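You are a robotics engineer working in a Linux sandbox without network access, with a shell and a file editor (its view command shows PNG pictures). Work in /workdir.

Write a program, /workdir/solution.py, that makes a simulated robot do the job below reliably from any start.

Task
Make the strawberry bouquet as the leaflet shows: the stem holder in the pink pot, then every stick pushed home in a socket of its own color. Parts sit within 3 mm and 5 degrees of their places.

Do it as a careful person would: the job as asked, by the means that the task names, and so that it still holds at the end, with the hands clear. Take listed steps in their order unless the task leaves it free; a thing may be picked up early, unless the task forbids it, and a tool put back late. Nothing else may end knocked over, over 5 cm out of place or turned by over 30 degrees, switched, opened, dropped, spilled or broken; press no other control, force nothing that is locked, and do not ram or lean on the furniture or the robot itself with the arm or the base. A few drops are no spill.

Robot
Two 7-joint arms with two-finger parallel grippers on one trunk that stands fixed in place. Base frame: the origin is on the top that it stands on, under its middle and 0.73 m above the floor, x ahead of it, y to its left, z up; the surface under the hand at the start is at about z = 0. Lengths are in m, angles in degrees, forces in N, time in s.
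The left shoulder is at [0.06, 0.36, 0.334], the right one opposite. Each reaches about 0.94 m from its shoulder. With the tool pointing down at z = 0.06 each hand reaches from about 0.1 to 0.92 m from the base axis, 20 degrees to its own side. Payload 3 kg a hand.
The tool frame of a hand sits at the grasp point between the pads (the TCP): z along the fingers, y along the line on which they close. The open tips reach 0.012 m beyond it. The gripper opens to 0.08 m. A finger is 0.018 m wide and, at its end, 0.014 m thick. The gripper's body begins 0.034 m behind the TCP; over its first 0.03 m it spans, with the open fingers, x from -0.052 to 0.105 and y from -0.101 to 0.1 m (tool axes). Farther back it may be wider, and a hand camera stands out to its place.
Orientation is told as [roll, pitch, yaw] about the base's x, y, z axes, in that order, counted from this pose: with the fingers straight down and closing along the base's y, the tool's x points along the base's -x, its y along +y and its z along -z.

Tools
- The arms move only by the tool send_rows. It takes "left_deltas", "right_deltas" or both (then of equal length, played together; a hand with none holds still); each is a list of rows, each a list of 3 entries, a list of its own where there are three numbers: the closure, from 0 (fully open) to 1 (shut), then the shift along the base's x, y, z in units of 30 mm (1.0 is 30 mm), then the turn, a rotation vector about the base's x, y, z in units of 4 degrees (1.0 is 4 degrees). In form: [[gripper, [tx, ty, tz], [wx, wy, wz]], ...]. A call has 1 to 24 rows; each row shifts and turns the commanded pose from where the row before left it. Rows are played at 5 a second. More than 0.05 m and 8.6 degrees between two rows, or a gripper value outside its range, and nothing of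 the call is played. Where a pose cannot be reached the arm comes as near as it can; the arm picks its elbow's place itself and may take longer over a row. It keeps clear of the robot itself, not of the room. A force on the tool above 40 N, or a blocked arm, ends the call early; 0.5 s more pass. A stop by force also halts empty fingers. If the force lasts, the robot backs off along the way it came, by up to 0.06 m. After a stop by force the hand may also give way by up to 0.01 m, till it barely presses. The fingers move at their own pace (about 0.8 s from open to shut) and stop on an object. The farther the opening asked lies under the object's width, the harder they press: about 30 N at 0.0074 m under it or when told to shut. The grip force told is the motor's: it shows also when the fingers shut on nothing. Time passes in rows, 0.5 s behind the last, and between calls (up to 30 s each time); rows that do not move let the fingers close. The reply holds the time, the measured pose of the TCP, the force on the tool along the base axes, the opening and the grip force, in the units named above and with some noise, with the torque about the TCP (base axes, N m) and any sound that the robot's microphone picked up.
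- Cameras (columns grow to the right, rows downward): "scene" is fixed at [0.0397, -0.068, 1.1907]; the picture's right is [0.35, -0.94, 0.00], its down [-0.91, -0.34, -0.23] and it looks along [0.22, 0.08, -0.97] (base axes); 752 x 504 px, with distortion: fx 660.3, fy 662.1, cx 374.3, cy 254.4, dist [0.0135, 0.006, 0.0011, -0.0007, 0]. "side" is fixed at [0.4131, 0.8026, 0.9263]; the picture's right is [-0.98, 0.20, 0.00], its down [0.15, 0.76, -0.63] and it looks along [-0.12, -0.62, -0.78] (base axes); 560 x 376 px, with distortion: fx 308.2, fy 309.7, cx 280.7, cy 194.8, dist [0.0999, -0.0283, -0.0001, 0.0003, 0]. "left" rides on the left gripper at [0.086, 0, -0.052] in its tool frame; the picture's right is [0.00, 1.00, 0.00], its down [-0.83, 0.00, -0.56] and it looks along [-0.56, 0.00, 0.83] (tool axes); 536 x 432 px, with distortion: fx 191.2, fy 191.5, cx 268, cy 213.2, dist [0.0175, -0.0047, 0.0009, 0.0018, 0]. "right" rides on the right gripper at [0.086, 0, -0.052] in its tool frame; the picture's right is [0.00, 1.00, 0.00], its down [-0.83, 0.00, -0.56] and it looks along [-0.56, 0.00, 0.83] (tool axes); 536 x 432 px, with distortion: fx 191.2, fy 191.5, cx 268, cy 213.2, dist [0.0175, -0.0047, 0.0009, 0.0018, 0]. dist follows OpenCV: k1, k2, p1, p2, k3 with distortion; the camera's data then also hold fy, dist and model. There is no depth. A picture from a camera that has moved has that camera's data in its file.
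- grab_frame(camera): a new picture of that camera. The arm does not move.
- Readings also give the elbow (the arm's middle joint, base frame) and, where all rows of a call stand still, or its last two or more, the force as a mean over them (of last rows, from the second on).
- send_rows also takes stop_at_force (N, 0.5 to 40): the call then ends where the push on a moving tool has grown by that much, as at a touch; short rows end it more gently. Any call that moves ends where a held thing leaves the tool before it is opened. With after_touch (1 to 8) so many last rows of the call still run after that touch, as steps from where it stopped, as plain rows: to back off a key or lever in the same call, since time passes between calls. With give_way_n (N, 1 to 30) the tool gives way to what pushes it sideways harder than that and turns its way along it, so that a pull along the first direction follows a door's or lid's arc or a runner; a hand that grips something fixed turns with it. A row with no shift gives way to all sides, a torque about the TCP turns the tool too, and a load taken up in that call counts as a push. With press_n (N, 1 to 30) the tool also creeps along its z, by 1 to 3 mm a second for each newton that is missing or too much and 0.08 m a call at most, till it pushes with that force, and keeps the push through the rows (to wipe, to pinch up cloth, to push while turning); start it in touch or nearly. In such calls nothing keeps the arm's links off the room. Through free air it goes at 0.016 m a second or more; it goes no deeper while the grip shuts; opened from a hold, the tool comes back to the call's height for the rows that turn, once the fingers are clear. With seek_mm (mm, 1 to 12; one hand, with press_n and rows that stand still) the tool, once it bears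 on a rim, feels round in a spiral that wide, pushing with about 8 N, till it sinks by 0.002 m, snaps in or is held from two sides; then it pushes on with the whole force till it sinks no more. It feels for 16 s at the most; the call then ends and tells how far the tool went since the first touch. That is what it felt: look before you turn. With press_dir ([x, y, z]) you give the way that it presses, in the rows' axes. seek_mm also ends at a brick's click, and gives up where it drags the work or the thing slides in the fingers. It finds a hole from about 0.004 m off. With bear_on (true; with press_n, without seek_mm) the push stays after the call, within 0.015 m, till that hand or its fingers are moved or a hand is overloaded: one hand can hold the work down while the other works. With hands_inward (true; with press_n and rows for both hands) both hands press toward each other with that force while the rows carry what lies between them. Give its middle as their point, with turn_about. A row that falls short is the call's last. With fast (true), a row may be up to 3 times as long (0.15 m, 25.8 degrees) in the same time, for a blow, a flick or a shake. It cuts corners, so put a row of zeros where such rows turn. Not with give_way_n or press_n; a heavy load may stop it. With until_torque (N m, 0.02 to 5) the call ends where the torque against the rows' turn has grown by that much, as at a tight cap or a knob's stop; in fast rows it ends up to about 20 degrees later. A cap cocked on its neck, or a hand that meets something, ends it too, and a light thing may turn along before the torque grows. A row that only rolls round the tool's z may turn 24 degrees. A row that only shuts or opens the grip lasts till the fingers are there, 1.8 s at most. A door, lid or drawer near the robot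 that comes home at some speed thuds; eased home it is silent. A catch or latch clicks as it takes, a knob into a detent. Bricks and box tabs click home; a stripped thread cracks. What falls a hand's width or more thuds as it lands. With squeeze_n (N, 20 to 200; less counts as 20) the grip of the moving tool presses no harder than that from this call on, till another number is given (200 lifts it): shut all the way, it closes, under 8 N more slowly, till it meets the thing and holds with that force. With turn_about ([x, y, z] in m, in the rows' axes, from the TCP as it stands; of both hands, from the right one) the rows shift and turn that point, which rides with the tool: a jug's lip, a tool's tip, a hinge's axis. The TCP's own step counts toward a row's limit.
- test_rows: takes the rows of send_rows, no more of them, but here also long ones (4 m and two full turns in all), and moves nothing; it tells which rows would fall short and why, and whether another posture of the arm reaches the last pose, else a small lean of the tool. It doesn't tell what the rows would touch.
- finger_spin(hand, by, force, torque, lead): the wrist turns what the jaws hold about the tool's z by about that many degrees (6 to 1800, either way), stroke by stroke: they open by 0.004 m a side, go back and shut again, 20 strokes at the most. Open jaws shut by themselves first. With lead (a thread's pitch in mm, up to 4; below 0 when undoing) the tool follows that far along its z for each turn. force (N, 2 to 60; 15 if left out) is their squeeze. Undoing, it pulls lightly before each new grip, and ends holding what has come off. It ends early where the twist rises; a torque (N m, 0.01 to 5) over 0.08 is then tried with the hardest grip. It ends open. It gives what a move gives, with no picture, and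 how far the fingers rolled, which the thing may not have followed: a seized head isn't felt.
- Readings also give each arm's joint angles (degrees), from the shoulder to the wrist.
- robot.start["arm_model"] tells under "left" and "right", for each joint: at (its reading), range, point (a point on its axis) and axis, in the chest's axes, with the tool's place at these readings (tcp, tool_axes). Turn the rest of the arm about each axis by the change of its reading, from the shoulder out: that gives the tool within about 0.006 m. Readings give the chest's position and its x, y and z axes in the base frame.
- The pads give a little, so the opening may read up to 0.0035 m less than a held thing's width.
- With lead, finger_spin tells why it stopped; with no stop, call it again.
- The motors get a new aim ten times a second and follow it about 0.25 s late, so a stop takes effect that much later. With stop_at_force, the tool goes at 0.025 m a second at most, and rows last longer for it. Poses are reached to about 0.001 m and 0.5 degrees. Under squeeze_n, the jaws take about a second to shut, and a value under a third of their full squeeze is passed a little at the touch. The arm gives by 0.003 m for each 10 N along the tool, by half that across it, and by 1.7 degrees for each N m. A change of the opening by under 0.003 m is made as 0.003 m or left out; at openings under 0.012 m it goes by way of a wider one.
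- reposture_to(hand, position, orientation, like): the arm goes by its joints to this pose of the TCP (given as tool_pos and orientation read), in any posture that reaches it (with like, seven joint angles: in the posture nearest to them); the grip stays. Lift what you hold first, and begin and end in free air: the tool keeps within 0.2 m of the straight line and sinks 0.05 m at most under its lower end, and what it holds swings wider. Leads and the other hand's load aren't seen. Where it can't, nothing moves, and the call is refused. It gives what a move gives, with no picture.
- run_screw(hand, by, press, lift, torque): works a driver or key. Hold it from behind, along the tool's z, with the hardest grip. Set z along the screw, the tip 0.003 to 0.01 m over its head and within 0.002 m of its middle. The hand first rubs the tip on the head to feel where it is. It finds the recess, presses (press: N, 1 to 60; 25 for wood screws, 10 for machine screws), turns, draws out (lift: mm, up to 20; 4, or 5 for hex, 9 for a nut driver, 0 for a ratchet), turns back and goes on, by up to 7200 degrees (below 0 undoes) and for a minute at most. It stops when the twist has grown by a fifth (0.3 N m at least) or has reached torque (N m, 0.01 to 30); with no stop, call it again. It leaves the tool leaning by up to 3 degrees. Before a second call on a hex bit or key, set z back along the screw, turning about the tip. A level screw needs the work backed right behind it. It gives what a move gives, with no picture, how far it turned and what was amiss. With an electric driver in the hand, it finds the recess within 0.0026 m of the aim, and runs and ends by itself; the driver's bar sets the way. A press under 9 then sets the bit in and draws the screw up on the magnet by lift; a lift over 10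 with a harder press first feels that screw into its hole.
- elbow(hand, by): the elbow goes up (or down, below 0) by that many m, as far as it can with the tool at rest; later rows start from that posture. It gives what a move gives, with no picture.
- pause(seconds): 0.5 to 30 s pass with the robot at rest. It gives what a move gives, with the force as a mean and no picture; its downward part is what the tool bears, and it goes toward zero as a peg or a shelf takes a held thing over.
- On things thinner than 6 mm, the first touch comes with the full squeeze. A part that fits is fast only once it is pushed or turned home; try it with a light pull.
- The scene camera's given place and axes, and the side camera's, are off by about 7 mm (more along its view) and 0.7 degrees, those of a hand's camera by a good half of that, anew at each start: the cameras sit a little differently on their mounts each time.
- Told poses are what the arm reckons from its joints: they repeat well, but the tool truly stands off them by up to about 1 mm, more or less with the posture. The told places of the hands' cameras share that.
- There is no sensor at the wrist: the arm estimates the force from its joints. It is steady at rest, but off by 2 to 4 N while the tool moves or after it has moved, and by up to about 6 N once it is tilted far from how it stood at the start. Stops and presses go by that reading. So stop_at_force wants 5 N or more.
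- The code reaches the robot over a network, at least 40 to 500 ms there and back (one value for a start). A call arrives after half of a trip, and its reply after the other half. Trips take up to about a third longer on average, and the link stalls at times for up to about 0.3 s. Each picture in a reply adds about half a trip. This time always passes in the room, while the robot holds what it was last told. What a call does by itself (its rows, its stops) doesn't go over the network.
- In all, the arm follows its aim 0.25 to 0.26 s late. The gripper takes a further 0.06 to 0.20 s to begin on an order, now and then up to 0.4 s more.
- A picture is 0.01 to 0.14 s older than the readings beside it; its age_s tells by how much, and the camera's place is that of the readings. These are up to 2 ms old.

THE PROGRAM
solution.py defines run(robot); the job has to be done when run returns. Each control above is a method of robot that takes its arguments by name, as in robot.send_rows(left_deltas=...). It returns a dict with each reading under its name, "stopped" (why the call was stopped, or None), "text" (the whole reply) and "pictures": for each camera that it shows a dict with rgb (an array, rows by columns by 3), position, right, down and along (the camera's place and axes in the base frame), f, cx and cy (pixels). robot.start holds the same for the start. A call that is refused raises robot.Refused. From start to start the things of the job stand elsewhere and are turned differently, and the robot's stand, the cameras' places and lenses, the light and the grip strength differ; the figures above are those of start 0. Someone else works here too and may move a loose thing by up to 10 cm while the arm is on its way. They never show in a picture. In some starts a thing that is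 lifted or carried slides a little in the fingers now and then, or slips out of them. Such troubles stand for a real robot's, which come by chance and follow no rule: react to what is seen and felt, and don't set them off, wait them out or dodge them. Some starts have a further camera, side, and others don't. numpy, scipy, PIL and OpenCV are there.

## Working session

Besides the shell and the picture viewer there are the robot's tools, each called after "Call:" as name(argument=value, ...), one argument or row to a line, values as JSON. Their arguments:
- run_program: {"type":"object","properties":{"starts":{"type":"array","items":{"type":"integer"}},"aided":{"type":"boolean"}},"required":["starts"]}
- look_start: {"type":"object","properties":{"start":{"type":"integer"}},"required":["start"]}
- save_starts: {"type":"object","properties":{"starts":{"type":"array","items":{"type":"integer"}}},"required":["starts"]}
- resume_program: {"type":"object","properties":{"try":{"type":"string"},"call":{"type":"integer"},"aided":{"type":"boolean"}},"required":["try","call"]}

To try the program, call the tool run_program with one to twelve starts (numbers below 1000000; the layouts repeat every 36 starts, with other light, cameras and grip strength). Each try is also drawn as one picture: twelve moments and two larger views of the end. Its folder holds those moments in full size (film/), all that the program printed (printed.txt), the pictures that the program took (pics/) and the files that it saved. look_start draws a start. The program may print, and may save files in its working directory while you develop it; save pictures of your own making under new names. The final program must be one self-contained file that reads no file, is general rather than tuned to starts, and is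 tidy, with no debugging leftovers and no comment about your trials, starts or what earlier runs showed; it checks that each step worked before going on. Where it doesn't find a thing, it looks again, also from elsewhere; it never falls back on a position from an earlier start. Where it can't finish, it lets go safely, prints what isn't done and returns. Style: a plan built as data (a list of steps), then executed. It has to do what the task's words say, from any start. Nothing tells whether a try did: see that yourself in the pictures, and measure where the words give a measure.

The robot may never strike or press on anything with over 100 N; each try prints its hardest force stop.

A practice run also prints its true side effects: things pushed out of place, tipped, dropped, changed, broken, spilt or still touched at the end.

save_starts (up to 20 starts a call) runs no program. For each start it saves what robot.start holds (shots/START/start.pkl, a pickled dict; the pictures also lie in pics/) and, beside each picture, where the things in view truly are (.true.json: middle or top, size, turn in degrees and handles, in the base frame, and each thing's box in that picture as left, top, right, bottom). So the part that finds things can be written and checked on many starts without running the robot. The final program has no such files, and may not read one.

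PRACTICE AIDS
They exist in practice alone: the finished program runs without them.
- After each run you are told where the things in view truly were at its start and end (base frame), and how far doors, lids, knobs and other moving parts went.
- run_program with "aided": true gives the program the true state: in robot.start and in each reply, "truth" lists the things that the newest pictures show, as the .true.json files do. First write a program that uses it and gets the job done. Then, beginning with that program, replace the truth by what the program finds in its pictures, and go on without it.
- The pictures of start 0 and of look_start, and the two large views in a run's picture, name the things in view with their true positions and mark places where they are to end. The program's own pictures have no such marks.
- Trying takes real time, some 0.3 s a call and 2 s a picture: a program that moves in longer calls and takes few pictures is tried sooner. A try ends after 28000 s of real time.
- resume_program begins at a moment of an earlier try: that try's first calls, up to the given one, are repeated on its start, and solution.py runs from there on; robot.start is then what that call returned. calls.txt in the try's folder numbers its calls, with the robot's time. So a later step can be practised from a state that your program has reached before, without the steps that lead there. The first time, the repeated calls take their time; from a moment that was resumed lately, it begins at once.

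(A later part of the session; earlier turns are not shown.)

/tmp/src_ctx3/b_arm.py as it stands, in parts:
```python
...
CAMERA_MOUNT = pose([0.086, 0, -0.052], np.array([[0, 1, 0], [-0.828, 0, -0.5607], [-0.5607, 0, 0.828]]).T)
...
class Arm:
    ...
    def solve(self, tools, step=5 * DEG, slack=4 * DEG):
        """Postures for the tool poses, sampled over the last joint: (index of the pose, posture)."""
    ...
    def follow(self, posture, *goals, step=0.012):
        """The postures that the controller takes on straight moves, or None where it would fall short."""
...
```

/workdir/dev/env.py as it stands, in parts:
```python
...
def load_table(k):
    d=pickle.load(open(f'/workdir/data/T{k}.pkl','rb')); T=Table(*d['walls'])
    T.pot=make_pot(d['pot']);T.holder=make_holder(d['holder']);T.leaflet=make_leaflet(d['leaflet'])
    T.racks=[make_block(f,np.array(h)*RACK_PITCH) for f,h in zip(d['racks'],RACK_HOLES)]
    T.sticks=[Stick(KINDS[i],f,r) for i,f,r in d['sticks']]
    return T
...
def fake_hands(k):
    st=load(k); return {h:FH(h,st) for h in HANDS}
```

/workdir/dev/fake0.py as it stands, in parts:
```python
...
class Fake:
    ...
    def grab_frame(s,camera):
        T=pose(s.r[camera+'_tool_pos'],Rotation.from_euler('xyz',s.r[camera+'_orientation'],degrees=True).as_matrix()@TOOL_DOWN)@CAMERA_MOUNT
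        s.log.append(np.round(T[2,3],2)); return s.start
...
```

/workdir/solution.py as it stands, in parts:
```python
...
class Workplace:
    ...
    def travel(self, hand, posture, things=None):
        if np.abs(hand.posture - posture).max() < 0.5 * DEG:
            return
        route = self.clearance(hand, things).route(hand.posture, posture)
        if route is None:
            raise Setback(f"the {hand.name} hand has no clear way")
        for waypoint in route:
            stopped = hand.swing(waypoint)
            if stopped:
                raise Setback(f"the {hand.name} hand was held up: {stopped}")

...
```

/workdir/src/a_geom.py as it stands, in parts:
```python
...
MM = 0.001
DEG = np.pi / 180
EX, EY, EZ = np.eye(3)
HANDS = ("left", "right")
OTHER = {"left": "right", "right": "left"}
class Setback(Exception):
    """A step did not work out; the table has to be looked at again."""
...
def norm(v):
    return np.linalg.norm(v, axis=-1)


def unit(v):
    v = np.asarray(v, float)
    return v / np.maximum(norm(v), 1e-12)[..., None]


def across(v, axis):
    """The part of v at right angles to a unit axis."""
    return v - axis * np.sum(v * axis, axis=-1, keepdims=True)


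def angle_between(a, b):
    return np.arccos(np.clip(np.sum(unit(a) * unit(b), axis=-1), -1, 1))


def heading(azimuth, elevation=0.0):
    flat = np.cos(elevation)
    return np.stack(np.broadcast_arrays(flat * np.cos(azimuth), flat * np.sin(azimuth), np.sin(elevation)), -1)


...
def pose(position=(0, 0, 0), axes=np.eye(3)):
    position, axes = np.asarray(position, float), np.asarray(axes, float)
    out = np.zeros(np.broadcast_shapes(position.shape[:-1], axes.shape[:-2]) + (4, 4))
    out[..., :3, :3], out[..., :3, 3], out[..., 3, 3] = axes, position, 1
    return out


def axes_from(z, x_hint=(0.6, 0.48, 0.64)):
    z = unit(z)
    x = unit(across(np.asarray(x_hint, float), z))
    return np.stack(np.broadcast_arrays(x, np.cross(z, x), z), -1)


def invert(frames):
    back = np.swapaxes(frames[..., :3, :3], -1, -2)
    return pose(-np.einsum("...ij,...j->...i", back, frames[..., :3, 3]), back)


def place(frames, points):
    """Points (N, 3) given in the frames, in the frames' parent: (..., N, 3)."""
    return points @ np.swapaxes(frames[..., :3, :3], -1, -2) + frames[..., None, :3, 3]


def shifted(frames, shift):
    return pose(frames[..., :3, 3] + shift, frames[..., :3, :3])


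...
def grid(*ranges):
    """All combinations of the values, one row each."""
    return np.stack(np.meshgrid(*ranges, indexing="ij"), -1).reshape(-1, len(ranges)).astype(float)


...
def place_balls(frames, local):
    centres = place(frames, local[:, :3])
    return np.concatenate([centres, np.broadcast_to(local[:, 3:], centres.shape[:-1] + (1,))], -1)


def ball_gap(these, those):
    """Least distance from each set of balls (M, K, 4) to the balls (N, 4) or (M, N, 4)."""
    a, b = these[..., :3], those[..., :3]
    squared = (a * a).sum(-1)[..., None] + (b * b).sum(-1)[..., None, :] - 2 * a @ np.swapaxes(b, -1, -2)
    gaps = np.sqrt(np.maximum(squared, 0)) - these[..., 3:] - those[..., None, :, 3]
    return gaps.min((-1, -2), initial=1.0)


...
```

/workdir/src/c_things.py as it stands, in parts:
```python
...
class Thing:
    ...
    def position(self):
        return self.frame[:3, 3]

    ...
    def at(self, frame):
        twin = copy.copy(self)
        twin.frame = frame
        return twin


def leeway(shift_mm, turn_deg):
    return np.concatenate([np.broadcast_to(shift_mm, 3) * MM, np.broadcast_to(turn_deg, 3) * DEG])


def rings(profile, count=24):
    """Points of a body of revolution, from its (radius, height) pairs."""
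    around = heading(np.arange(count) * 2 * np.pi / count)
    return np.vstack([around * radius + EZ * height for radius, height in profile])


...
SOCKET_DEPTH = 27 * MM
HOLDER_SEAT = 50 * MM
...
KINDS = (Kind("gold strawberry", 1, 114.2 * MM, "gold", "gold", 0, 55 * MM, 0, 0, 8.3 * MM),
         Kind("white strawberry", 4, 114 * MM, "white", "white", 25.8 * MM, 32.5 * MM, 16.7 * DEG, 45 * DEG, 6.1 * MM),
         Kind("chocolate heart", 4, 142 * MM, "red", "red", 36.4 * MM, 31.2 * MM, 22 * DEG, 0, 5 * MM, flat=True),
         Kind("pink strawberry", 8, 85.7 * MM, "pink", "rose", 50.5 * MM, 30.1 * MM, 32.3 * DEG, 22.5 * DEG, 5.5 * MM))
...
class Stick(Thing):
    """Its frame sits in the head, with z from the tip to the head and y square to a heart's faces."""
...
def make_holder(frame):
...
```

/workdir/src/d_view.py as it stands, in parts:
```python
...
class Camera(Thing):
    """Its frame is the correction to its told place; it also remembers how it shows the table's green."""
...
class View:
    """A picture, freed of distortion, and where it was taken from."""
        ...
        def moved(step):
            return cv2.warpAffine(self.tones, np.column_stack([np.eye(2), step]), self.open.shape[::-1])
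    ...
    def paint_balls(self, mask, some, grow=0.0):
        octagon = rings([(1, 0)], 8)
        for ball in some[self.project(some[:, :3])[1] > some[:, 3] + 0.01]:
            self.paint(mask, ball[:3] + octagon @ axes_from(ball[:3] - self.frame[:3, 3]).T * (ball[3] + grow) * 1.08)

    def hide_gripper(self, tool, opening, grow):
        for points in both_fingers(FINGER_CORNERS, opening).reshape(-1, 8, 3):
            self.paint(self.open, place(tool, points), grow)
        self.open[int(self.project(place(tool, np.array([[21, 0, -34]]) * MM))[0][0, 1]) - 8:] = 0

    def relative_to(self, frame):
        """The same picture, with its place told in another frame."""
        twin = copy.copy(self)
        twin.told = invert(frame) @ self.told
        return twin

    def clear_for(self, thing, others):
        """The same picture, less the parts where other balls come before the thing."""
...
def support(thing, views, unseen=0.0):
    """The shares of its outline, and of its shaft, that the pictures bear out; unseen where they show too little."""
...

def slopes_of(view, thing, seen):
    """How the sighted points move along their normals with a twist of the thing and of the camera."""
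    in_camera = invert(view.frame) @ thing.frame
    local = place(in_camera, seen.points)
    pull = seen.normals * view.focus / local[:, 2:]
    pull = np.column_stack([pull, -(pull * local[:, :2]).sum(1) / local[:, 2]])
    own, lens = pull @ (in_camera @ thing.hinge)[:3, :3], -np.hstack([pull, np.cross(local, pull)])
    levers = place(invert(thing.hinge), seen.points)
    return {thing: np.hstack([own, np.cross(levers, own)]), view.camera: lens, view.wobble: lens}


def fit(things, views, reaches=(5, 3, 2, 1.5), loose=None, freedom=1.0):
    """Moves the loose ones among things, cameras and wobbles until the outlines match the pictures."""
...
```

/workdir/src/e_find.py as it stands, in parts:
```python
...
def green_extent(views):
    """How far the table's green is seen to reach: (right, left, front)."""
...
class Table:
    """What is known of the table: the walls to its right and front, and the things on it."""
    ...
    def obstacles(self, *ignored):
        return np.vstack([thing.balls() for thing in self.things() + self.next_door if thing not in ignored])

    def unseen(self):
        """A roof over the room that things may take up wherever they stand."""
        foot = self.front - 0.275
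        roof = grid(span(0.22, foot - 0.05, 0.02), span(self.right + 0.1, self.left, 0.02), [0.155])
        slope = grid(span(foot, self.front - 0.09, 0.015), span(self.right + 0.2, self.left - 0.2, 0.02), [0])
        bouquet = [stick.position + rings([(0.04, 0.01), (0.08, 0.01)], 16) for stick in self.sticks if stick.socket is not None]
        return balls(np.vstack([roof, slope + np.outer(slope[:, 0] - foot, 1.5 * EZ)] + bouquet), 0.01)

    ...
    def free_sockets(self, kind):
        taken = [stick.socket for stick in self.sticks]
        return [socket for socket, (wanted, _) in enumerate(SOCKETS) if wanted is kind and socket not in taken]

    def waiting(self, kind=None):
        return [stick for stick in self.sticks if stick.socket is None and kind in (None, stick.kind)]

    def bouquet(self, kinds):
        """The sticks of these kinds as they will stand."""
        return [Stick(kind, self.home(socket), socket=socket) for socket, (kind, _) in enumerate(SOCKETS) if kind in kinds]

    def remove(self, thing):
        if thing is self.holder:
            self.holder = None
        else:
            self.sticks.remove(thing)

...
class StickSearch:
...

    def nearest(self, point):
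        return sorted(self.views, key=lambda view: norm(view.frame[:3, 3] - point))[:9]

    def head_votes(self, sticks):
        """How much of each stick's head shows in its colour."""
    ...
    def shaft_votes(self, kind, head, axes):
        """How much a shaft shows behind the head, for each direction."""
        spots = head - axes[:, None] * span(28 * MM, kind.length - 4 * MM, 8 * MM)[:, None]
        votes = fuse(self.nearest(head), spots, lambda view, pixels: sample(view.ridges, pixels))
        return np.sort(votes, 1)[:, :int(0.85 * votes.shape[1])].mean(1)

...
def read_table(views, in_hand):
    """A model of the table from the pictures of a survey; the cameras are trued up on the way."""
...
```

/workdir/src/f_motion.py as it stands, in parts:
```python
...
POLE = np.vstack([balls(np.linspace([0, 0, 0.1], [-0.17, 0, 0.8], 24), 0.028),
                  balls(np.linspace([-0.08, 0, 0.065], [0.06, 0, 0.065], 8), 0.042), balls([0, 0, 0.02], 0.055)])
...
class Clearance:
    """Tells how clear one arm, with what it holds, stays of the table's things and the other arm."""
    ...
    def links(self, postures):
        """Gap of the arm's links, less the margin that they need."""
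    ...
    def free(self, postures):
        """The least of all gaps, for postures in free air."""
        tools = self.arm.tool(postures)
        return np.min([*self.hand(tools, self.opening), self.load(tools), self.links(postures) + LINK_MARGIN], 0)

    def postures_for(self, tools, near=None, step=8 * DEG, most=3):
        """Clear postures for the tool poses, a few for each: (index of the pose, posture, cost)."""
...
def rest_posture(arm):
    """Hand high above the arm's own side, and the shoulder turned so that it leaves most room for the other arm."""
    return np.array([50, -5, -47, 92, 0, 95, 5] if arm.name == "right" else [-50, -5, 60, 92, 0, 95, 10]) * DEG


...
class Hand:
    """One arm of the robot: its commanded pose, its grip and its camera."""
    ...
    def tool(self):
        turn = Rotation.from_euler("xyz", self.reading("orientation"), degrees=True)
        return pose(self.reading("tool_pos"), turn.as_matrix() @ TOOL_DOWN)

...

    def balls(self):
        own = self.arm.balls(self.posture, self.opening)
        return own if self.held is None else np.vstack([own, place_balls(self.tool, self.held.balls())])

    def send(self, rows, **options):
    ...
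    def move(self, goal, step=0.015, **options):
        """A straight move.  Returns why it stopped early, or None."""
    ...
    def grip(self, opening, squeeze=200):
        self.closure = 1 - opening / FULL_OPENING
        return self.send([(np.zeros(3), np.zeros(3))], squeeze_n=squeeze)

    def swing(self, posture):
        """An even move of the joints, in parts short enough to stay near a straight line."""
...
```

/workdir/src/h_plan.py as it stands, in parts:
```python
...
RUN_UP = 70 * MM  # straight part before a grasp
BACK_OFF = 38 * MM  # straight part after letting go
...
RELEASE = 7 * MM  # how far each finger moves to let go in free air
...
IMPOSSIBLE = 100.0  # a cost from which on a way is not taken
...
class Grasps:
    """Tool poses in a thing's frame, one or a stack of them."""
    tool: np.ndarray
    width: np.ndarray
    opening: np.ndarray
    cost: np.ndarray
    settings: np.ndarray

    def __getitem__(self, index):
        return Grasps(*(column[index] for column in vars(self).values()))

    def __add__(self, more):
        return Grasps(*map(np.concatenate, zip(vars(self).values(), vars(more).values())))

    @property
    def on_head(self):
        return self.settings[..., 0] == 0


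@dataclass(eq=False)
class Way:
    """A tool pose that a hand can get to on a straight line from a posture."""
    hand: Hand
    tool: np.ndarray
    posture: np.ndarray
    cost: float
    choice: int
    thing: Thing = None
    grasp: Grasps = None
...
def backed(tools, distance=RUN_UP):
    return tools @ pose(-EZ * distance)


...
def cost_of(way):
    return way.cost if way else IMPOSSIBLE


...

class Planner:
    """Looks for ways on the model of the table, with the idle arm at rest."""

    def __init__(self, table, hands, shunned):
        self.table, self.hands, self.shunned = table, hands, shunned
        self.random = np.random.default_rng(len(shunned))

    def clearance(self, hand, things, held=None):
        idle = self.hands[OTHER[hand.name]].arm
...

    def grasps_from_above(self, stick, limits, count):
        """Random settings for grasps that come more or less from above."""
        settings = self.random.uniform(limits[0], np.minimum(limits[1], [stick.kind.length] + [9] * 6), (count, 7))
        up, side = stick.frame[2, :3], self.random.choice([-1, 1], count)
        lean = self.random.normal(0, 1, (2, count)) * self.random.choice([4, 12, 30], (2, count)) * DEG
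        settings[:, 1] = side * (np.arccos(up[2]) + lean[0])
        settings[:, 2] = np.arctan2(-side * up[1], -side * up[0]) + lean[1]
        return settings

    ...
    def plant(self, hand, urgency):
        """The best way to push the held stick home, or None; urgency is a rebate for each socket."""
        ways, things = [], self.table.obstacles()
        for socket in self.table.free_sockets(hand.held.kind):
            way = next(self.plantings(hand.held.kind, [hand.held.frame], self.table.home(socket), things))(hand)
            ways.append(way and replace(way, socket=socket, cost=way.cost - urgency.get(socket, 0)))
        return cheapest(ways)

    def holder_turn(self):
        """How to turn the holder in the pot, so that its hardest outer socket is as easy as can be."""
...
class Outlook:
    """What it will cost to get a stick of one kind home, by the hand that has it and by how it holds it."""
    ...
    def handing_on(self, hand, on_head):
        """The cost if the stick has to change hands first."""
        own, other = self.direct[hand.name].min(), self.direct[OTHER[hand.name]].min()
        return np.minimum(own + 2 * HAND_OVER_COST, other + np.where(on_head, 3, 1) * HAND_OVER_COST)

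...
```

```bash
cd /workdir && cat > src/g_work.py <<'E'
# Where each hand's camera stands in a survey: x, y and which way it is turned.
STATIONS = {"left": [(0.42, 0.53, -10), (0.28, 0.49, 20), (0.27, 0.31, 0), (0.42, 0.30, -50), (0.41, 0.12, -80),
                     (0.24, 0.14, -30), (0.34, 0.0, 30)],
            "right": [(0.42, -0.40, 10), (0.27, -0.38, 0), (0.24, -0.20, 25), (0.42, -0.20, 60), (0.41, -0.01, 90),
                      (0.22, -0.04, 40), (0.35, 0.08, -20)]}
SURVEY_HEIGHT = 0.295


def aimed_cameras(spots, target, yaws):
    """Tool poses that put the camera on the spots, looking at the target."""
    along = unit(target - spots)
    down = unit(across(heading(yaws), along))
    return pose(spots, np.stack([np.cross(down, along), down, along], -1)) @ invert(CAMERA_MOUNT)


class Workplace:
    """The robot, together with what it knows of the table."""

    def __init__(self, robot):
        self.robot, self.readings = robot, robot.start
        self.hands = {name: Hand(self, name) for name in HANDS}
        self.cameras = {name: Camera() for name in robot.start["pictures"]}
        self.random = np.random.default_rng(0)
        self.table = Table(*green_extent([self.view_of(*named) for named in robot.start["pictures"].items()]))
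        self.views = {}  # for each thing, pictures that show it where it is now

    def call(self, control, **arguments):
        try:
            self.readings = getattr(self.robot, control)(**arguments)
        except self.robot.Refused as refusal:
            return f"refused: {refusal}"
        return self.readings["stopped"]

    def other(self, hand):
        return self.hands[OTHER[hand.name]]

    def view_of(self, camera, picture):
        """The picture, less the parts that the robot takes up."""
        view = View(picture, self.cameras[camera])
        view.paint_balls(view.open, POLE)
        for hand in self.hands.values():
            body = hand.arm.balls(hand.posture, hand.opening)
            if hand.name == camera:
                view.hide_gripper(view.told @ invert(hand.mount), hand.opening, 3 if self.table.pot else 6)
            view.paint_balls(view.open, body[:15] if hand.name == camera else body)
        return view

    def look(self, hand):
        return self.view_of(hand.name, self.robot.grab_frame(camera=hand.name)["pictures"][hand.name])

    def loads(self):
        """Balls of what the hands hold."""
        return np.vstack([np.zeros((0, 4))] + [hand.load.balls() for hand in self.hands.values() if hand.held])

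    def clearance(self, hand, things=None):
        return Clearance(hand.arm, self.table, self.table.obstacles() if things is None else things, hand.opening,
                         self.other(hand).balls(), hand.held and hand.held.balls())

    def travel(self, hand, posture, things=None):
        if np.abs(hand.posture - posture).max() < 0.5 * DEG:
            return
        route = self.clearance(hand, things).route(hand.posture, posture)
        if route is None:
            raise Setback(f"the {hand.name} hand has no clear way")
        for waypoint in route:
            stopped = hand.swing(waypoint)
            if stopped:
                raise Setback(f"the {hand.name} hand was held up: {stopped}")

    def park(self, hand, things=None):
        self.travel(hand, rest_posture(hand.arm), things)

    def look_from(self, hand, spot, target, yaw, things):
        """A picture from the nearest viewpoint that can be reached, or None."""
        toward_middle = -np.sign(spot[1])
        changes = grid([0, -0.04, 0.04], np.array([0, 0.05, 0.1]) * toward_middle, [0, 0.03, 0.06, 0.1, 0.15, 0.2],
                       np.array([0, -25, 25, -55, 55, -90, 90]) * DEG)
        tools = aimed_cameras(spot + changes[:, :3], target, yaw + changes[:, 3])
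        clear = self.clearance(hand, things)
        roomy = np.nonzero(np.min([*clear.hand(tools, hand.opening), clear.load(tools)], 0) > 12 * MM)[0]
        index, postures, cost = clear.postures_for(tools[roomy], hand.posture, 10 * DEG, 1)
        changes = changes[roomy[index]]
        for posture in postures[np.argsort(0.5 * cost + 15 * norm(changes[:, :3]) + 0.5 * np.abs(changes[:, 3]))[:3]]:
            if clear.route(hand.posture, posture) is not None:
                self.travel(hand, posture, things)
                view = self.look(hand)
                view.paint_balls(view.open, self.loads(), 2 * MM)
                return view
        return None

    def survey(self):
        """Looks over the whole table, from places that differ a little each time, and models it anew."""
        things, views = np.vstack([self.table.obstacles(), self.table.unseen()]), []
        for hand in sorted(self.hands.values(), key=lambda hand: hand.held is not None):
            self.park(hand)
        for hand in self.hands.values():
            for x, y, yaw in STATIONS[hand.name] + self.random.uniform(-1, 1, (7, 3)) * [0.02, 0.02, 20]:
                target = self.table.middle + [x, y, 0]
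                views.append(self.look_from(hand, target + EZ * SURVEY_HEIGHT, target, yaw * DEG, things))
            self.park(hand, things)
        views = [view for view in views if view]
        self.table = read_table(views, [hand.held for hand in self.hands.values() if hand.held])
        self.views = {thing: nearest_views(views, thing.position, 5) for thing in self.table.things()}

    def shown(self, thing, view):
        """The picture, less the parts where other things hide this one."""
        return view.clear_for(thing, np.vstack([self.table.obstacles(thing), self.loads()]))

    def find_again(self, thing, views):
        """Fits the thing to new pictures, and to the older ones as well unless it has moved.  Tells if it was seen."""
        views, trial = [self.shown(thing, view) for view in views], thing.at(thing.frame)
        fit([trial], views, (7, 4, 2.5, 1.5), freedom=0.5)
        if not borne_out(trial, views):
            return False
        if strayed(thing, trial, views[-1]) > 2.5 * MM:
            thing.frame, self.views[thing] = trial.frame, []
        self.views[thing] = self.views.get(thing, [])[-6:] + views
        fit([thing], self.views[thing], (2, 1.5), freedom=0.3)
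        return True

    def measure_hold(self, hand, view):
        """Fits the held thing to a new picture, and to the last ones unless it has slid.  Tells if it was seen."""
        view = view.clear_for(hand.load, self.table.obstacles()).relative_to(view.told @ invert(hand.mount))
        trial = hand.held.at(hand.held.frame)
        fit([trial], [view], (10, 6, 3, 2), freedom=2)
        if not borne_out(trial, [view]):
            return False
        if strayed(hand.held, trial, view, tip=False) > MM:
            hand.held.frame, hand.held_views = trial.frame, []
        hand.held_views = hand.held_views[-2:] + [view]
        fit([hand.held], hand.held_views, (3, 2, 1.5))
        return True


E
python3 - <<'E'
def sub(f,a,b,n=1):
    s=open(f).read(); assert s.count(a)>=1,(f,a); assert n==0 or s.count(a)==n,(f,a,s.count(a)); open(f,'w').write(s.replace(a,b))
f='/workdir/src/d_view.py'
sub(f,'''def slopes_of(''','''def borne_out(thing, views):
    """Whether the pictures, as far as they show the thing's place, show it there."""
    outline_share, shaft_share = support(thing, views, unseen=0.6)
    return (outline_share + shaft_share) / 2 > 0.3 if thing.kind else outline_share > 0.2


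def strayed(thing, trial, view, tip=True):
    """How far apart the two appear in the picture."""
    marks = thing.filling[[0, -1] if tip else [0], :3] if thing.kind else rings([(0.05, 0.03)], 4)
    before, after = place(thing.frame, marks), place(trial.frame, marks)
    return norm(across(after - before, unit(before - view.frame[:3, 3]))).max()


def nearest_views(views, point, count=9):
    return sorted(views, key=lambda view: norm(view.frame[:3, 3] - point))[:count]


def slopes_of(''')
f='/workdir/src/e_find.py'
sub(f,'''    def nearest(self, point):
        return sorted(self.views, key=lambda view: norm(view.frame[:3, 3] - point))[:9]

''','')
sub(f,'self.nearest(','nearest_views(self.views, ',0)
f='/workdir/src/f_motion.py'
sub(f,'''    def balls(self):
        own = self.arm.balls(self.posture, self.opening)
        return own if self.held is None else np.vstack([own, place_balls(self.tool, self.held.balls())])
''','''    @property
    def load(self):
        """The held thing, in the base frame."""
        return self.held.at(self.tool @ self.held.frame)

    def take(self, thing, frame):
        """Notes that the fingers have closed on the thing, which has this frame in the tool's."""
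        self.held = Stick(thing.kind, frame) if thing.kind else make_holder(frame)
        self.held.hinge, self.held.leeway, self.held_views = invert(frame), leeway([1.5, 0.6, 1.5], [2, 2.5, 2]), []

    def balls(self):
        own = self.arm.balls(self.posture, self.opening)
        return own if self.held is None else np.vstack([own, self.load.balls()])
''')
E
cat > src/i_job.py <<'E'
# ---------------------------------------------------------------------------- doing things

TOUCH = 7  # N
CLOSE_LOOK = 25 * MM  # how far from a grasp the last picture is taken
HOVER = 5 * MM  # height of a stick's tip over its socket for the last picture
# Where the tip is tried, toward the camera and to the side, after it has met the socket's rim.
FEELERS = np.array([(0, 0), (0, 0), (3.5, 0), (-3.5, 0), (0, 3), (0, -3), (6, 0), (-6, 0)]) * MM


def anyhow(hand, grasps):
    return 0.0


def for_laying_down(hand, grasps):
    """Only a stick that is held from its side can be laid down."""
    return IMPOSSIBLE * (np.abs(np.abs(grasps.settings[:, 1]) - np.pi / 2) > 50 * DEG)


class Job(Workplace):
    """The handling of the things; each action checks its outcome and raises Setback if it failed."""

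    def __init__(self, robot):
        super().__init__(robot)
        self.shunned = []  # tool poses that did not work

    @property
    def planner(self):
        return Planner(self.table, self.hands, self.shunned)

    @property
    def loaded(self):
        return next((hand for hand in self.hands.values() if hand.held), None)

    def ease(self, hand, goal, force=TOUCH):
        """A straight move that ends at a touch.  Returns how far from the goal it ended."""
        stopped = hand.move(goal, step=5 * MM, stop_at_force=force)
        if stopped and "force" not in stopped:
            raise Setback(f"the {hand.name} hand was held up: {stopped}")
        return norm(hand.tool[:3, 3] - goal[:3, 3]) if stopped else 0.0

    def back_off(self, hand, shift):
        """Out along the way in, and on for as long again where there is room."""
        hand.move(shifted(hand.aim, shift), step=0.01, stop_at_force=20)
        farther = self.farther(hand, hand.posture, shift)
        if farther is not None:
            hand.move(shifted(hand.aim, shift))

    def farther(self, hand, posture, shift):
        """The posture after a straight move, if that leads into more open room; else None."""
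        trail = hand.arm.follow(posture, shifted(hand.arm.tool(posture), shift))
        if trail is not None:
            gaps = self.clearance(hand).free(trail)
            if gaps.min() >= min(gaps[0] - MM, 8 * MM):
                return trail[-1]
        return None

    def still_holds(self, hand, view=None):
        on_shaft = hand.held.kind and norm(hand.held.position) > 25 * MM
        if not on_shaft and hand.opening < 4 * MM:
            return False
        return self.measure_hold(hand, view or self.look(hand)) or not on_shaft

    def check_hold(self, hand, view=None):
        if not self.still_holds(hand, view):
            raise Setback(f"the {hand.name} hand has lost its load")

    def release(self, hand, play):
        hand.grip(hand.opening + 2 * MM + 2 * play)
        hand.held = None

    def close_on(self, thing, way, first_views=()):
        """Goes in from the start of the way, by sight, and shuts the fingers.  Returns the thing's frame in the tool's."""
        hand, grasp, target = way.hand, way.grasp, way.tool
        if grasp.opening < hand.opening - 3 * MM:
            hand.grip(grasp.opening)
        self.travel(hand, way.posture, np.vstack([self.table.obstacles(), thing.balls()]))
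        hand.grip(grasp.opening)
        planned, start, views = thing.frame, hand.aim, list(first_views)
        try:
            for distance in (CLOSE_LOOK, 0):
                if not self.find_again(thing, views + [self.look(hand)]):
                    raise Setback("a thing is not where it was seen")
                views, change = [], (thing.frame @ grasp.tool)[:3, 3] - way.tool[:3, 3]
                if norm(change) > 7 * MM or angle_between(thing.axis, planned[:3, 2]) > 10 * DEG:
                    raise Setback("a thing has moved")
                target = shifted(way.tool, change)
                short = self.ease(hand, backed(target, distance))
                if short > 3 * MM:
                    raise Setback(f"the {hand.name} hand met something on its way in")
                if short:
                    hand.move(backed(hand.aim, 0.7 * MM))
            frame = invert(hand.tool) @ thing.frame
            hand.grip(0, 20 if thing.kind else 30)
            if not -6 * MM < hand.opening - grasp.width < 3 * MM:
                raise Setback(f"the {hand.name} hand did not get hold")
        except Setback:
            self.shunned.append(way.tool)
            hand.grip(grasp.opening)
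            hand.move(start, step=0.01, stop_at_force=20)
            raise
        middle = place(frame @ grasp.tool, EY[None] * -grasp.settings[5])[0]
        return shifted(frame, -middle[1] * EY)

    def pick(self, way):
        hand, thing = way.hand, way.thing
        self.park(self.other(hand))
        hand.take(thing, self.close_on(thing, way))
        self.table.remove(thing)
        start = hand.aim
        for shift in way.exit:
            if self.ease(hand, shifted(start, shift), 15) > 0.02:
                self.release(hand, 4 * MM)
                self.shunned.append(way.tool)
                raise Setback("a thing is caught where it lies")
        self.check_hold(hand)

    def hand_over(self, giver, going_on):
        ways = self.planner.hand_over(giver, going_on)
        if ways is None:
            raise Setback("the hands find no way to meet")
        taker = self.other(giver)
        self.park(taker)
        self.travel(giver, ways[0].posture)
        view = self.look(giver)
        self.check_hold(giver, view)
        held, stick = giver.held, giver.load
        stick.leeway = leeway(5, 5)
        giver.held = None
        try:
            frame = self.close_on(stick, replace(ways[1], tool=ways[1].tool), [view])
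        except Setback:
            giver.held = held
            self.park(taker)
            raise
        self.release(giver, RELEASE)
        taker.take(stick, frame)
        giver.move(backed(giver.aim), stop_at_force=20)
        self.park(giver)
        self.check_hold(taker)

    def lined_up(self, hand, way):
        """The tool pose, near the planned one, that puts the held stick home."""
        home, stick = self.table.home(way.socket), way.tool @ hand.held.frame
        turn = Rotation.from_rotvec(np.cross(stick[:3, 2], home[:3, 2])).as_matrix()
        return pose(home[:3, 3], turn @ stick[:3, :3]) @ invert(hand.held.frame)

    def insert(self, way):
        """Pushes the held stick home and lets go.  Returns False if its hold has changed and needs a new plan."""
        hand, table = way.hand, self.table
        self.park(self.other(hand))
        out = table.home(way.socket)[:3, 2]
        higher = self.farther(hand, way.posture, out * 0.03)
        self.travel(hand, way.posture if higher is None else higher)
        start, planned = hand.aim, hand.held.frame

        def take_aim():
            view = self.look(hand)
            self.check_hold(hand, view)
            if not self.find_holder_again([view]):
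                raise Setback("the holder is not where it was seen")
            return self.lined_up(hand, way)

        try:
            for feeler in FEELERS:
                target = take_aim()
                if norm(hand.held.position - planned[:3, 3]) > 6 * MM or angle_between(hand.held.axis, planned[:3, 2]) > 8 * DEG:
                    hand.move(start, step=0.01, stop_at_force=20)
                    return False
                if norm(target[:3, 3] - way.tool[:3, 3]) > 0.015:
                    raise Setback("the pot has moved")
                sideways = unit(across(target[:3, 0], out))
                target = shifted(target, feeler[0] * sideways + feeler[1] * np.cross(out, sideways))
                if self.ease(hand, shifted(target, out * (SOCKET_DEPTH + HOVER))) > 3 * MM:
                    raise Setback("the stick met something on its way to the socket")
                if not feeler.any():
                    target = take_aim()
                    self.ease(hand, shifted(target, out * (SOCKET_DEPTH + HOVER - MM)))
                self.ease(hand, shifted(target, -out * 4 * MM))
                if (hand.tool[:3, 3] - target[:3, 3]) @ out < 5 * MM:
                    break
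                hand.move(shifted(target, out * (SOCKET_DEPTH + HOVER + 3 * MM)), step=0.01)
                hand.held_views = []
            else:
                raise Setback("the stick does not find its socket")
        except Setback:
            self.shunned.append(way.tool)
            hand.move(start, step=0.01, stop_at_force=20)
            raise
        stick = Stick(hand.held.kind, pose(table.home(way.socket)[:3, 3], (target @ hand.held.frame)[:3, :3]), socket=way.socket)
        self.release(hand, 4 * MM)
        table.sticks.append(stick)
        self.back_off(hand, -hand.aim[:3, 2] * BACK_OFF)
        if not self.find_again(stick, [self.look(hand)]):
            raise Setback("the stick does not stand in its socket")
        return True

    def find_holder_again(self, views):
        """Finds the holder in the pot; the pot and the bouquet go with it."""
        table, before = self.table, self.table.holder.frame
        if not self.find_again(table.holder, views):
            return False
        for thing in [table.pot] + [stick for stick in table.sticks if stick.socket is not None]:
            thing.frame = table.holder.frame @ invert(before) @ thing.frame
        return True

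    def set_down(self, way, target):
        """Lowers the held thing till it touches, lets go and backs off.  Returns the thing."""
        hand = way.hand
        self.ease(hand, shifted(target, EZ * 0.02))
        self.ease(hand, shifted(target, -EZ * 3 * MM))
        if hand.tool[2, 3] - target[2, 3] > 5 * MM:
            self.shunned.append(way.tool)
            hand.move(shifted(target, EZ * RUN_UP), step=0.01, stop_at_force=20)
            raise Setback("something is in the way of setting down")
        frame, kind = hand.load.frame, hand.held.kind
        self.release(hand, 6 * MM)
        self.back_off(hand, -hand.aim[:3, 2] * BACK_OFF)
        if kind:
            self.table.sticks.append(Stick(kind, frame))
            return self.table.sticks[-1]
        self.table.holder = make_holder(pose(frame[:3, 3] * [1, 1, 0] + EZ * (target @ frame)[2, 3] * 0, axes_from(EZ, frame[:3, 0])))
        return self.table.holder

    def lay_down(self, hand):
        """Puts what the hand holds on a free spot.  Returns False if there is no way to."""
        way = self.planner.lay_down(hand)
        if way is None:
            return False
        self.park(self.other(hand))
        self.travel(hand, way.posture)
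        self.check_hold(hand)
        self.set_down(way, way.tool)
        self.survey()
        return True

    def deliver(self, hand):
        """Gets the held stick into a socket, changing hands where it must."""
        outlook = Outlook(self.planner, hand.held.kind)
        for _ in range(5):
            on_head = norm(hand.held.position) < 25 * MM
            way = self.planner.plant(hand, outlook.urgency) if on_head else None
            if cost_of(way) < min(outlook.handing_on(hand, on_head) + 3, IMPOSSIBLE):
                if self.insert(way):
                    return
            else:
                self.hand_over(hand, outlook.going_on)
                hand = self.other(hand)
        raise Setback("the stick cannot be brought to a socket")

    def clear_away(self, way):
        """Moves a stick out of the way: to a free spot or, where it cannot be laid down, into the bouquet."""
        self.pick(way)
        self.unload(way.hand)

    def unload(self, hand):
        if not self.lay_down(hand):
            if not (hand.held.kind and self.table.seated):
                raise Setback(f"the {hand.name} hand finds no place for its load")
            self.deliver(hand)

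    def fetch(self, wanted, going_on):
        """Picks up the one of wanted() that is most pressing, first clearing away what lies in the way."""
        for _ in range(4):
            if not wanted():
                raise Setback("the next thing is not in sight")
            way = self.planner.most_pressing(wanted(), going_on)
            if way:
                self.pick(way)
                return way.hand
            way = self.planner.blocker(wanted(), going_on)
            if way is None:
                break
            self.clear_away(way)
        raise Setback("the next thing is out of reach")

    # The steps of the plan.

    def seat_holder(self):
        hand, turn = self.loaded, self.planner.holder_turn()
        if hand and hand.held.kind:
            self.unload(hand)
        hand = self.loaded or self.fetch(lambda: [self.table.holder], anyhow)
        way, table = self.planner.seat(hand, turn), self.table
        if way is None:
            self.unload(hand)
            raise Setback("the pot is out of this hand's reach")
        planned = way.tool @ hand.held.frame
        self.travel(hand, way.posture)
        view = self.look(hand)
        self.check_hold(hand, view)
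        if not self.find_again(table.pot, [view]) or norm((table.pot.position - planned[:3, 3])[:2]) > 0.01:
            raise Setback("the pot has moved")
        seat = pose(table.pot.position + EZ * HOLDER_SEAT, planned[:3, :3])
        holder = self.set_down(way, seat @ invert(hand.held.frame))
        holder.frame = shifted(holder.frame, EZ * HOLDER_SEAT)
        views = [self.look(hand)]
        things = table.obstacles()
        for looker in (hand, self.other(hand)):
            side = np.sign(looker.arm.shoulder[1])
            for azimuth in side * np.array([30, 110]) * DEG:
                spot = holder.position + heading(azimuth) * 0.09 + EZ * 0.17
                views.append(self.look_from(looker, spot, holder.position, azimuth + np.pi, things))
            self.park(looker)
        if not self.find_again(holder, [view for view in views if view]) or not table.seated:
            raise Setback("the holder does not sit in the pot")

    def make_room(self, kind):
        """Moves away the sticks that the bouquet would fence in once it has this kind."""
        for _ in range(3):
            way = None if self.loaded else self.planner.fenced_in(kind)
            if way is None:
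                return
            self.clear_away(way)

    def plant_stick(self, kind):
        hand = self.loaded
        if hand and hand.held.kind is not kind:
            self.unload(hand)
        if not self.loaded:
            outlook = Outlook(self.planner, kind)
            if not outlook.possible:
                raise Setback(f"no socket for a {kind.name} can be reached")
            self.fetch(lambda: self.table.waiting(kind), outlook.going_on)
        self.deliver(self.loaded)

    def take_stock(self):
        for hand in self.hands.values():
            if hand.held and not self.still_holds(hand):
                self.release(hand, RELEASE)
        self.survey()


# ---------------------------------------------------------------------------- the plan

@dataclass(frozen=True)
class Step:
    """One line of the plan; it is due until the bouquet has this many sticks of the kind."""
    action: str
    kind: Kind = None
    count: int = 0

    def due(self, table):
        if self.kind is None:
            return not table.seated
        return table.seated and self.kind.count - len(table.free_sockets(self.kind)) < self.count

    def carry_out(self, job):
        getattr(job, self.action)(*[self.kind] * (self.kind is not None))


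PLAN = [Step("seat_holder")] + [step for kind in KINDS for step in [Step("make_room", kind, 1)]
                                + [Step("plant_stick", kind, count + 1) for count in range(kind.count)]]
ROUNDS = 30
TRIES_A_STEP = 5


def run(robot):
    job, failures = Job(robot), dict.fromkeys(PLAN, 0)
    for _ in range(ROUNDS):
        step = None
        try:
            job.take_stock()
            if not any(step.due(job.table) and failures[step] < TRIES_A_STEP for step in PLAN):
                break
            for step in PLAN:
                if step.due(job.table) and failures[step] < TRIES_A_STEP:
                    step.carry_out(job)
        except Setback as setback:
            print(f"Setback: {setback}.")
            if step:
                failures[step] += 1
    print("left:", [(step.action, step.kind and step.kind.name) for step in PLAN if step.due(job.table)])
E
python3 - <<'E'
def sub(f,a,b,n=1):
    s=open(f).read(); assert s.count(a)>=1,(f,a); assert n==0 or s.count(a)==n,(f,a,s.count(a)); open(f,'w').write(s.replace(a,b))
f='/workdir/src/h_plan.py'
sub(f,'''    def grasps_from_above(self''','''    def near_pot(self, stick):
        return norm(stick.balls()[:, :2] - self.table.pot.position[:2]).min() < 0.19

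    def later(self, stick, kinds, going_on):
        """The cost of picking the stick up when it is the last of its kind, and the bouquet has these kinds."""
        rank = KINDS.index(stick.kind)
        staying = [thing for thing in self.table.things() if not thing.kind or KINDS.index(thing.kind) > rank]
        return cost_of(self.pick(stick, going_on, staying + self.table.bouquet(kinds)))

    def most_pressing(self, things, going_on):
        """The way to pick one of the things that is easy now, or that will only get harder; or None."""
        def rank(way):
            stick = way.thing
            if not (stick.kind and self.near_pot(stick) and len(ways) > 1):
                return way.cost
            return 2 * way.cost - min(self.later(stick, KINDS[:KINDS.index(stick.kind) + 1], going_on), way.cost + 15)
        ways = list(filter(None, (self.pick(thing, going_on) for thing in things)))
        return min(ways, key=rank, default=None)

    def fenced_in(self, kind):
        """The way to pick a stick of a later kind that this kind would put out of reach, or None."""
        rank = KINDS.index(kind)
        for stick in self.table.waiting():
            if KINDS.index(stick.kind) > rank and self.near_pot(stick):
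                later = self.later(stick, KINDS[:rank + 1], anyhow)
                way = self.pick(stick, for_laying_down) if later > 12 else None
                if cost_of(way) < later - 5:
                    return way
        return None

    def blocker(self, things, going_on):
        """The way to pick a stick that lies in the way of one of the things, or None."""
        def distance(stick):
            return min(ball_gap(stick.balls()[None], thing.balls())[0] for thing in things if thing is not stick)

        def frees(stick):
            others = [other for other in self.table.things() if other is not stick]
            return any(self.pick(thing, going_on, others) for thing in things if thing is not stick)

        near = sorted((stick for stick in self.table.waiting() if stick not in things and distance(stick) < 0.1), key=distance)
        for stick in sorted(near[:6], key=lambda stick: not frees(stick)):
            way = self.pick(stick, for_laying_down) or self.table.seated and self.pick(stick, anyhow)
            if way:
                return way
        return None

    def grasps_from_above(self''')
s=open('/workdir/src/i_job.py').read()
a=s.index('def anyhow'); b=s.index('class Job')
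sub(f,'class Planner:',s[a:b]+'class Planner:')
open('/workdir/src/i_job.py','w').write(s[:a]+s[b:])
E
cat > dev/t_seq.py <<'E'
exec(open('/workdir/dev/env.py').read())
# plays the whole plan on the fitted models, with perfect execution
def desc(w): return '%s%s%d(%.1f)'%(w.hand.name[0],'H' if w.grasp.on_head else 'S',round(w.grasp.settings[1]/DEG),w.cost)
class Dry(Job):
    def __init__(s,k):
        s.table=load_table(k); s.hands=fake_hands(k); s.shunned=[]; s.out=[]; s.route_fail=0; s.views={}
    def survey(s): pass
    def clearance(s,hand,things=None):
        o=s.other(hand); b=o.arm.balls(o.posture,o.opening)
        if o.held: b=np.vstack([b,place_balls(o.arm.tool(o.posture),o.held.balls())])
        return Clearance(hand.arm,s.table,s.table.obstacles() if things is None else things,hand.opening,b,hand.held and hand.held.balls())
    def travel(s,hand,posture,things=None):
        if np.abs(hand.posture-posture).max()<.01: return
        r=s.clearance(hand,things).route(hand.posture,posture)
        if r is None: s.out.append('NOROUTE')
        hand.posture=posture
    def go(s,hand,*goals):
        t=hand.arm.follow(hand.posture,*goals)
        if t is None: s.out.append('NOFOLLOW'); i,q=hand.arm.solve(goals[-1]); hand.posture=q[np.argmin(norm(q-hand.posture))]
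        else: hand.posture=t[-1]
    def take(s,w,thing):
        w.hand.held=Stick(thing.kind,invert(w.grasp.tool)) if thing.kind else make_holder(invert(w.grasp.tool)); w.hand.opening=float(w.grasp.width)
    def pick(s,w):
        s.park(s.other(w.hand)); w.hand.opening=min(w.hand.opening,float(w.grasp.opening)); s.travel(w.hand,w.posture); s.go(w.hand,w.tool,*shifted(w.tool,np.array(w.exit)))
        s.take(w,w.thing); s.table.remove(w.thing); s.out.append('| '+(w.thing.kind.colour[0] if w.thing.kind else 'holder')+':'+desc(w)+'*'*(len(w.exit)>1))
    def hand_over(s,giver,going_on):
        ws=s.planner.hand_over(giver,going_on)
        if not ws: raise Setback('no meeting')
        t=s.other(giver); s.park(t); s.travel(giver,ws[0].posture); s.travel(t,ws[1].posture); s.go(t,ws[1].tool); s.take(ws[1],giver.held); giver.held=None; giver.opening+=.014
        s.go(giver,backed(ws[0].tool)); s.park(giver); s.out.append('>'+desc(ws[1]))
    def insert(s,w):
        h=w.hand; s.park(s.other(h)); out=s.table.home(w.socket)[:3,2]; hi=s.farther(h,w.posture,out*.03); s.travel(h,w.posture if hi is None else hi); s.go(h,w.tool,backed(w.tool,BACK_OFF))
        s.table.sticks.append(Stick(h.held.kind,w.tool@h.held.frame,socket=w.socket)); h.held=None; h.opening+=.01; s.out.append('%d(%.1f)%s'%(w.socket,w.cost,'_'*(hi is None))); return True
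    def lay_down(s,h):
        w=s.planner.lay_down(h)
        if not w: s.out.append('NOLAY'); return False
        s.travel(h,w.posture); s.table.sticks.append(Stick(h.held.kind,w.tool@h.held.frame)); s.out.append('LAY%s(%.1f)'%(np.round(w.tool[:2,3],2),w.cost)); h.held=None; return True
    def seat_holder(s):
        t=time.time(); turn=s.planner.holder_turn(); s.out.append('turn %.0f %.0fs'%(turn/DEG,time.time()-t)); h=s.fetch(lambda:[s.table.holder],anyhow); w=s.planner.seat(h,turn); s.travel(h,w.posture)
        s.table.holder=make_holder(w.tool@h.held.frame); h.held=None
if __name__=='__main__':
  for k in map(int,sys.argv[1:]):
    j=Dry(k); t=time.time()
    for step in PLAN:
        try:
            if step.due(j.table): step.carry_out(j)
        except Setback as e:
            j.out.append('!!! '+str(e))
            for h in j.hands.values(): h.held=None
    print(k,'%.0fs'%(time.time()-t),*j.out,flush=True)
E
export OMP_NUM_THREADS=1; (python3 dev/t_seq.py 0 > /tmp/a.txt 2>&1 &  python3 dev/t_seq.py 3 > /tmp/b.txt 2>&1; wait; cat /tmp/a.txt /tmp/b.txt)
```

```text
0 40s turn 82 3s | holder:lH0(0.4)* | g:rS90(5.0)* >lH0(0.5) 0(0.0) | w:lH-10(0.6) 2(0.0) | w:lH-20(0.7) 3(0.0) | w:lH-30(0.9) 4(0.1) | w:lS-102(5.9)* >rH0(0.8) 1(0.1) | r:lH0(0.5) NOROUTE 6(0.0) | r:lH10(0.6) 7(0.0) | r:rS91(6.5) >lH0(0.9) 8(0.0) | r:rS93(8.5) >lH-20(1.0) 5(0.1) | p:rH0(0.7) 10(0.1)_ NOROUTE | p:rH-20(0.9) 9(0.2) | p:lH0(0.7) 11(-0.0)_ NOROUTE | p:rH-10(0.8) 15(0.5) | p:rH-10(1.0) 16(0.4) | p:rH-30(1.1) 14(0.4) | p:rS90(3.6) >lH0(0.3) 12(0.0) | p:lS90(4.0) >rH-10(1.6) 13(1.0)_
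3 51s turn 52 3s | holder:lH0(0.4) | g:lH-10(1.6) 0(0.0) | w:lH-10(0.6) 2(0.0) | w:lH-10(1.0) 3(0.0) | w:lS90(4.1) >rH20(0.5) 4(0.0) | w:lS110(5.1)* >rH20(0.9) 1(0.1) | r:lH10(0.6) 7(0.0) | r:lH10(0.6) 8(0.0) | r:lH0(0.7) 5(0.1) | r:rS91(8.3) >lH-30(1.3) 6(0.1) | p:rH-10(0.6) NOROUTE 11(-0.0) | p:lH-10(0.8) 12(-0.0) NOROUTE | p:lH-30(0.6) 13(0.0) | p:rH-10(0.7) 15(0.1) | p:rH-10(0.8) 9(0.1) | p:rH-20(0.7) 10(0.1) | p:rS103(4.5) >lH30(0.8) 16(0.2) | p:rS114(8.7) >lH30(0.9) 14(0.4)
```

```bash
cd /workdir && cat > /tmp/d.py <<'E'
src=open('/workdir/dev/t_seq.py').read().replace("s.out.append('NOROUTE')","c=s.clearance(hand,things); e=np.array([hand.posture,posture]); T=hand.arm.tool(e); print(s.out[-2:],hand.name,'fing/body',np.round(np.array(c.hand(T,hand.opening))*1e3).tolist(),'load',c.load(T)*1e3,'links',(c.links(e)+.012)*1e3,np.round(e/DEG).tolist(),T[:,:3,3].round(2).tolist())")
exec(src.replace("*j.out,",""))
E
export OMP_NUM_THREADS=1; (python3 /tmp/d.py 0 > /tmp/a.txt 2>&1 &  python3 /tmp/d.py 3 > /tmp/b.txt 2>&1; wait; cat /tmp/a.txt /tmp/b.txt)
```

```text
['1(0.1)', '| r:lH0(0.5)'] left fing/body [[40.0, 40.0], [40.0, 39.0]] load [50.    28.266] links [50.    43.135] [[-38.0, 27.0, -26.0, 95.0, 13.0, 60.0, 16.0], [-58.0, -28.0, -25.0, 159.0, 15.0, 41.0, 5.0]] [[0.39, -0.23, 0.26], [0.15, -0.01, 0.26]]
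['| p:rH0(0.7)', '10(0.1)_'] right fing/body [[14.0, 38.0], [21.0, 40.0]] load [1000. 1000.] links [15.598 50.   ] [[79.0, 1.0, 5.0, 146.0, -37.0, 54.0, -24.0], [56.0, 45.0, 8.0, 76.0, 9.0, 72.0, 43.0]] [[0.17, 0.03, 0.16], [0.35, 0.27, 0.16]]
['| p:lH0(0.7)', '11(-0.0)_'] left fing/body [[14.0, 40.0], [21.0, 40.0]] load [1000. 1000.] links [17.071 50.   ] [[-15.0, 3.0, -70.0, 145.0, 47.0, 51.0, 28.0], [-50.0, -5.0, 60.0, 92.0, 0.0, 95.0, 10.0]] [[0.16, -0.05, 0.16], [0.57, 0.46, 0.53]]
0 41s
['6(0.1)', '| p:rH-10(0.6)'] right fing/body [[40.0, 22.0], [40.0, 37.0]] load [46.991 20.948] links [50.     9.149] [[59.0, 51.0, 16.0, 60.0, -7.0, 78.0, 43.0], [23.0, -16.0, 67.0, 153.0, -37.0, 48.0, -57.0]] [[0.31, 0.34, 0.2], [0.17, 0.01, 0.19]]
['| p:lH-10(0.8)', '12(-0.0)'] left fing/body [[14.0, 40.0], [32.0, 40.0]] load [1000. 1000.] links [12.601 50.   ] [[-63.0, 12.0, -23.0, 133.0, 47.0, 66.0, 39.0], [-4.0, -5.0, -18.0, 152.0, -14.0, 61.0, -11.0]] [[0.19, -0.07, 0.16], [0.35, 0.22, 0.16]]
3 53s
```

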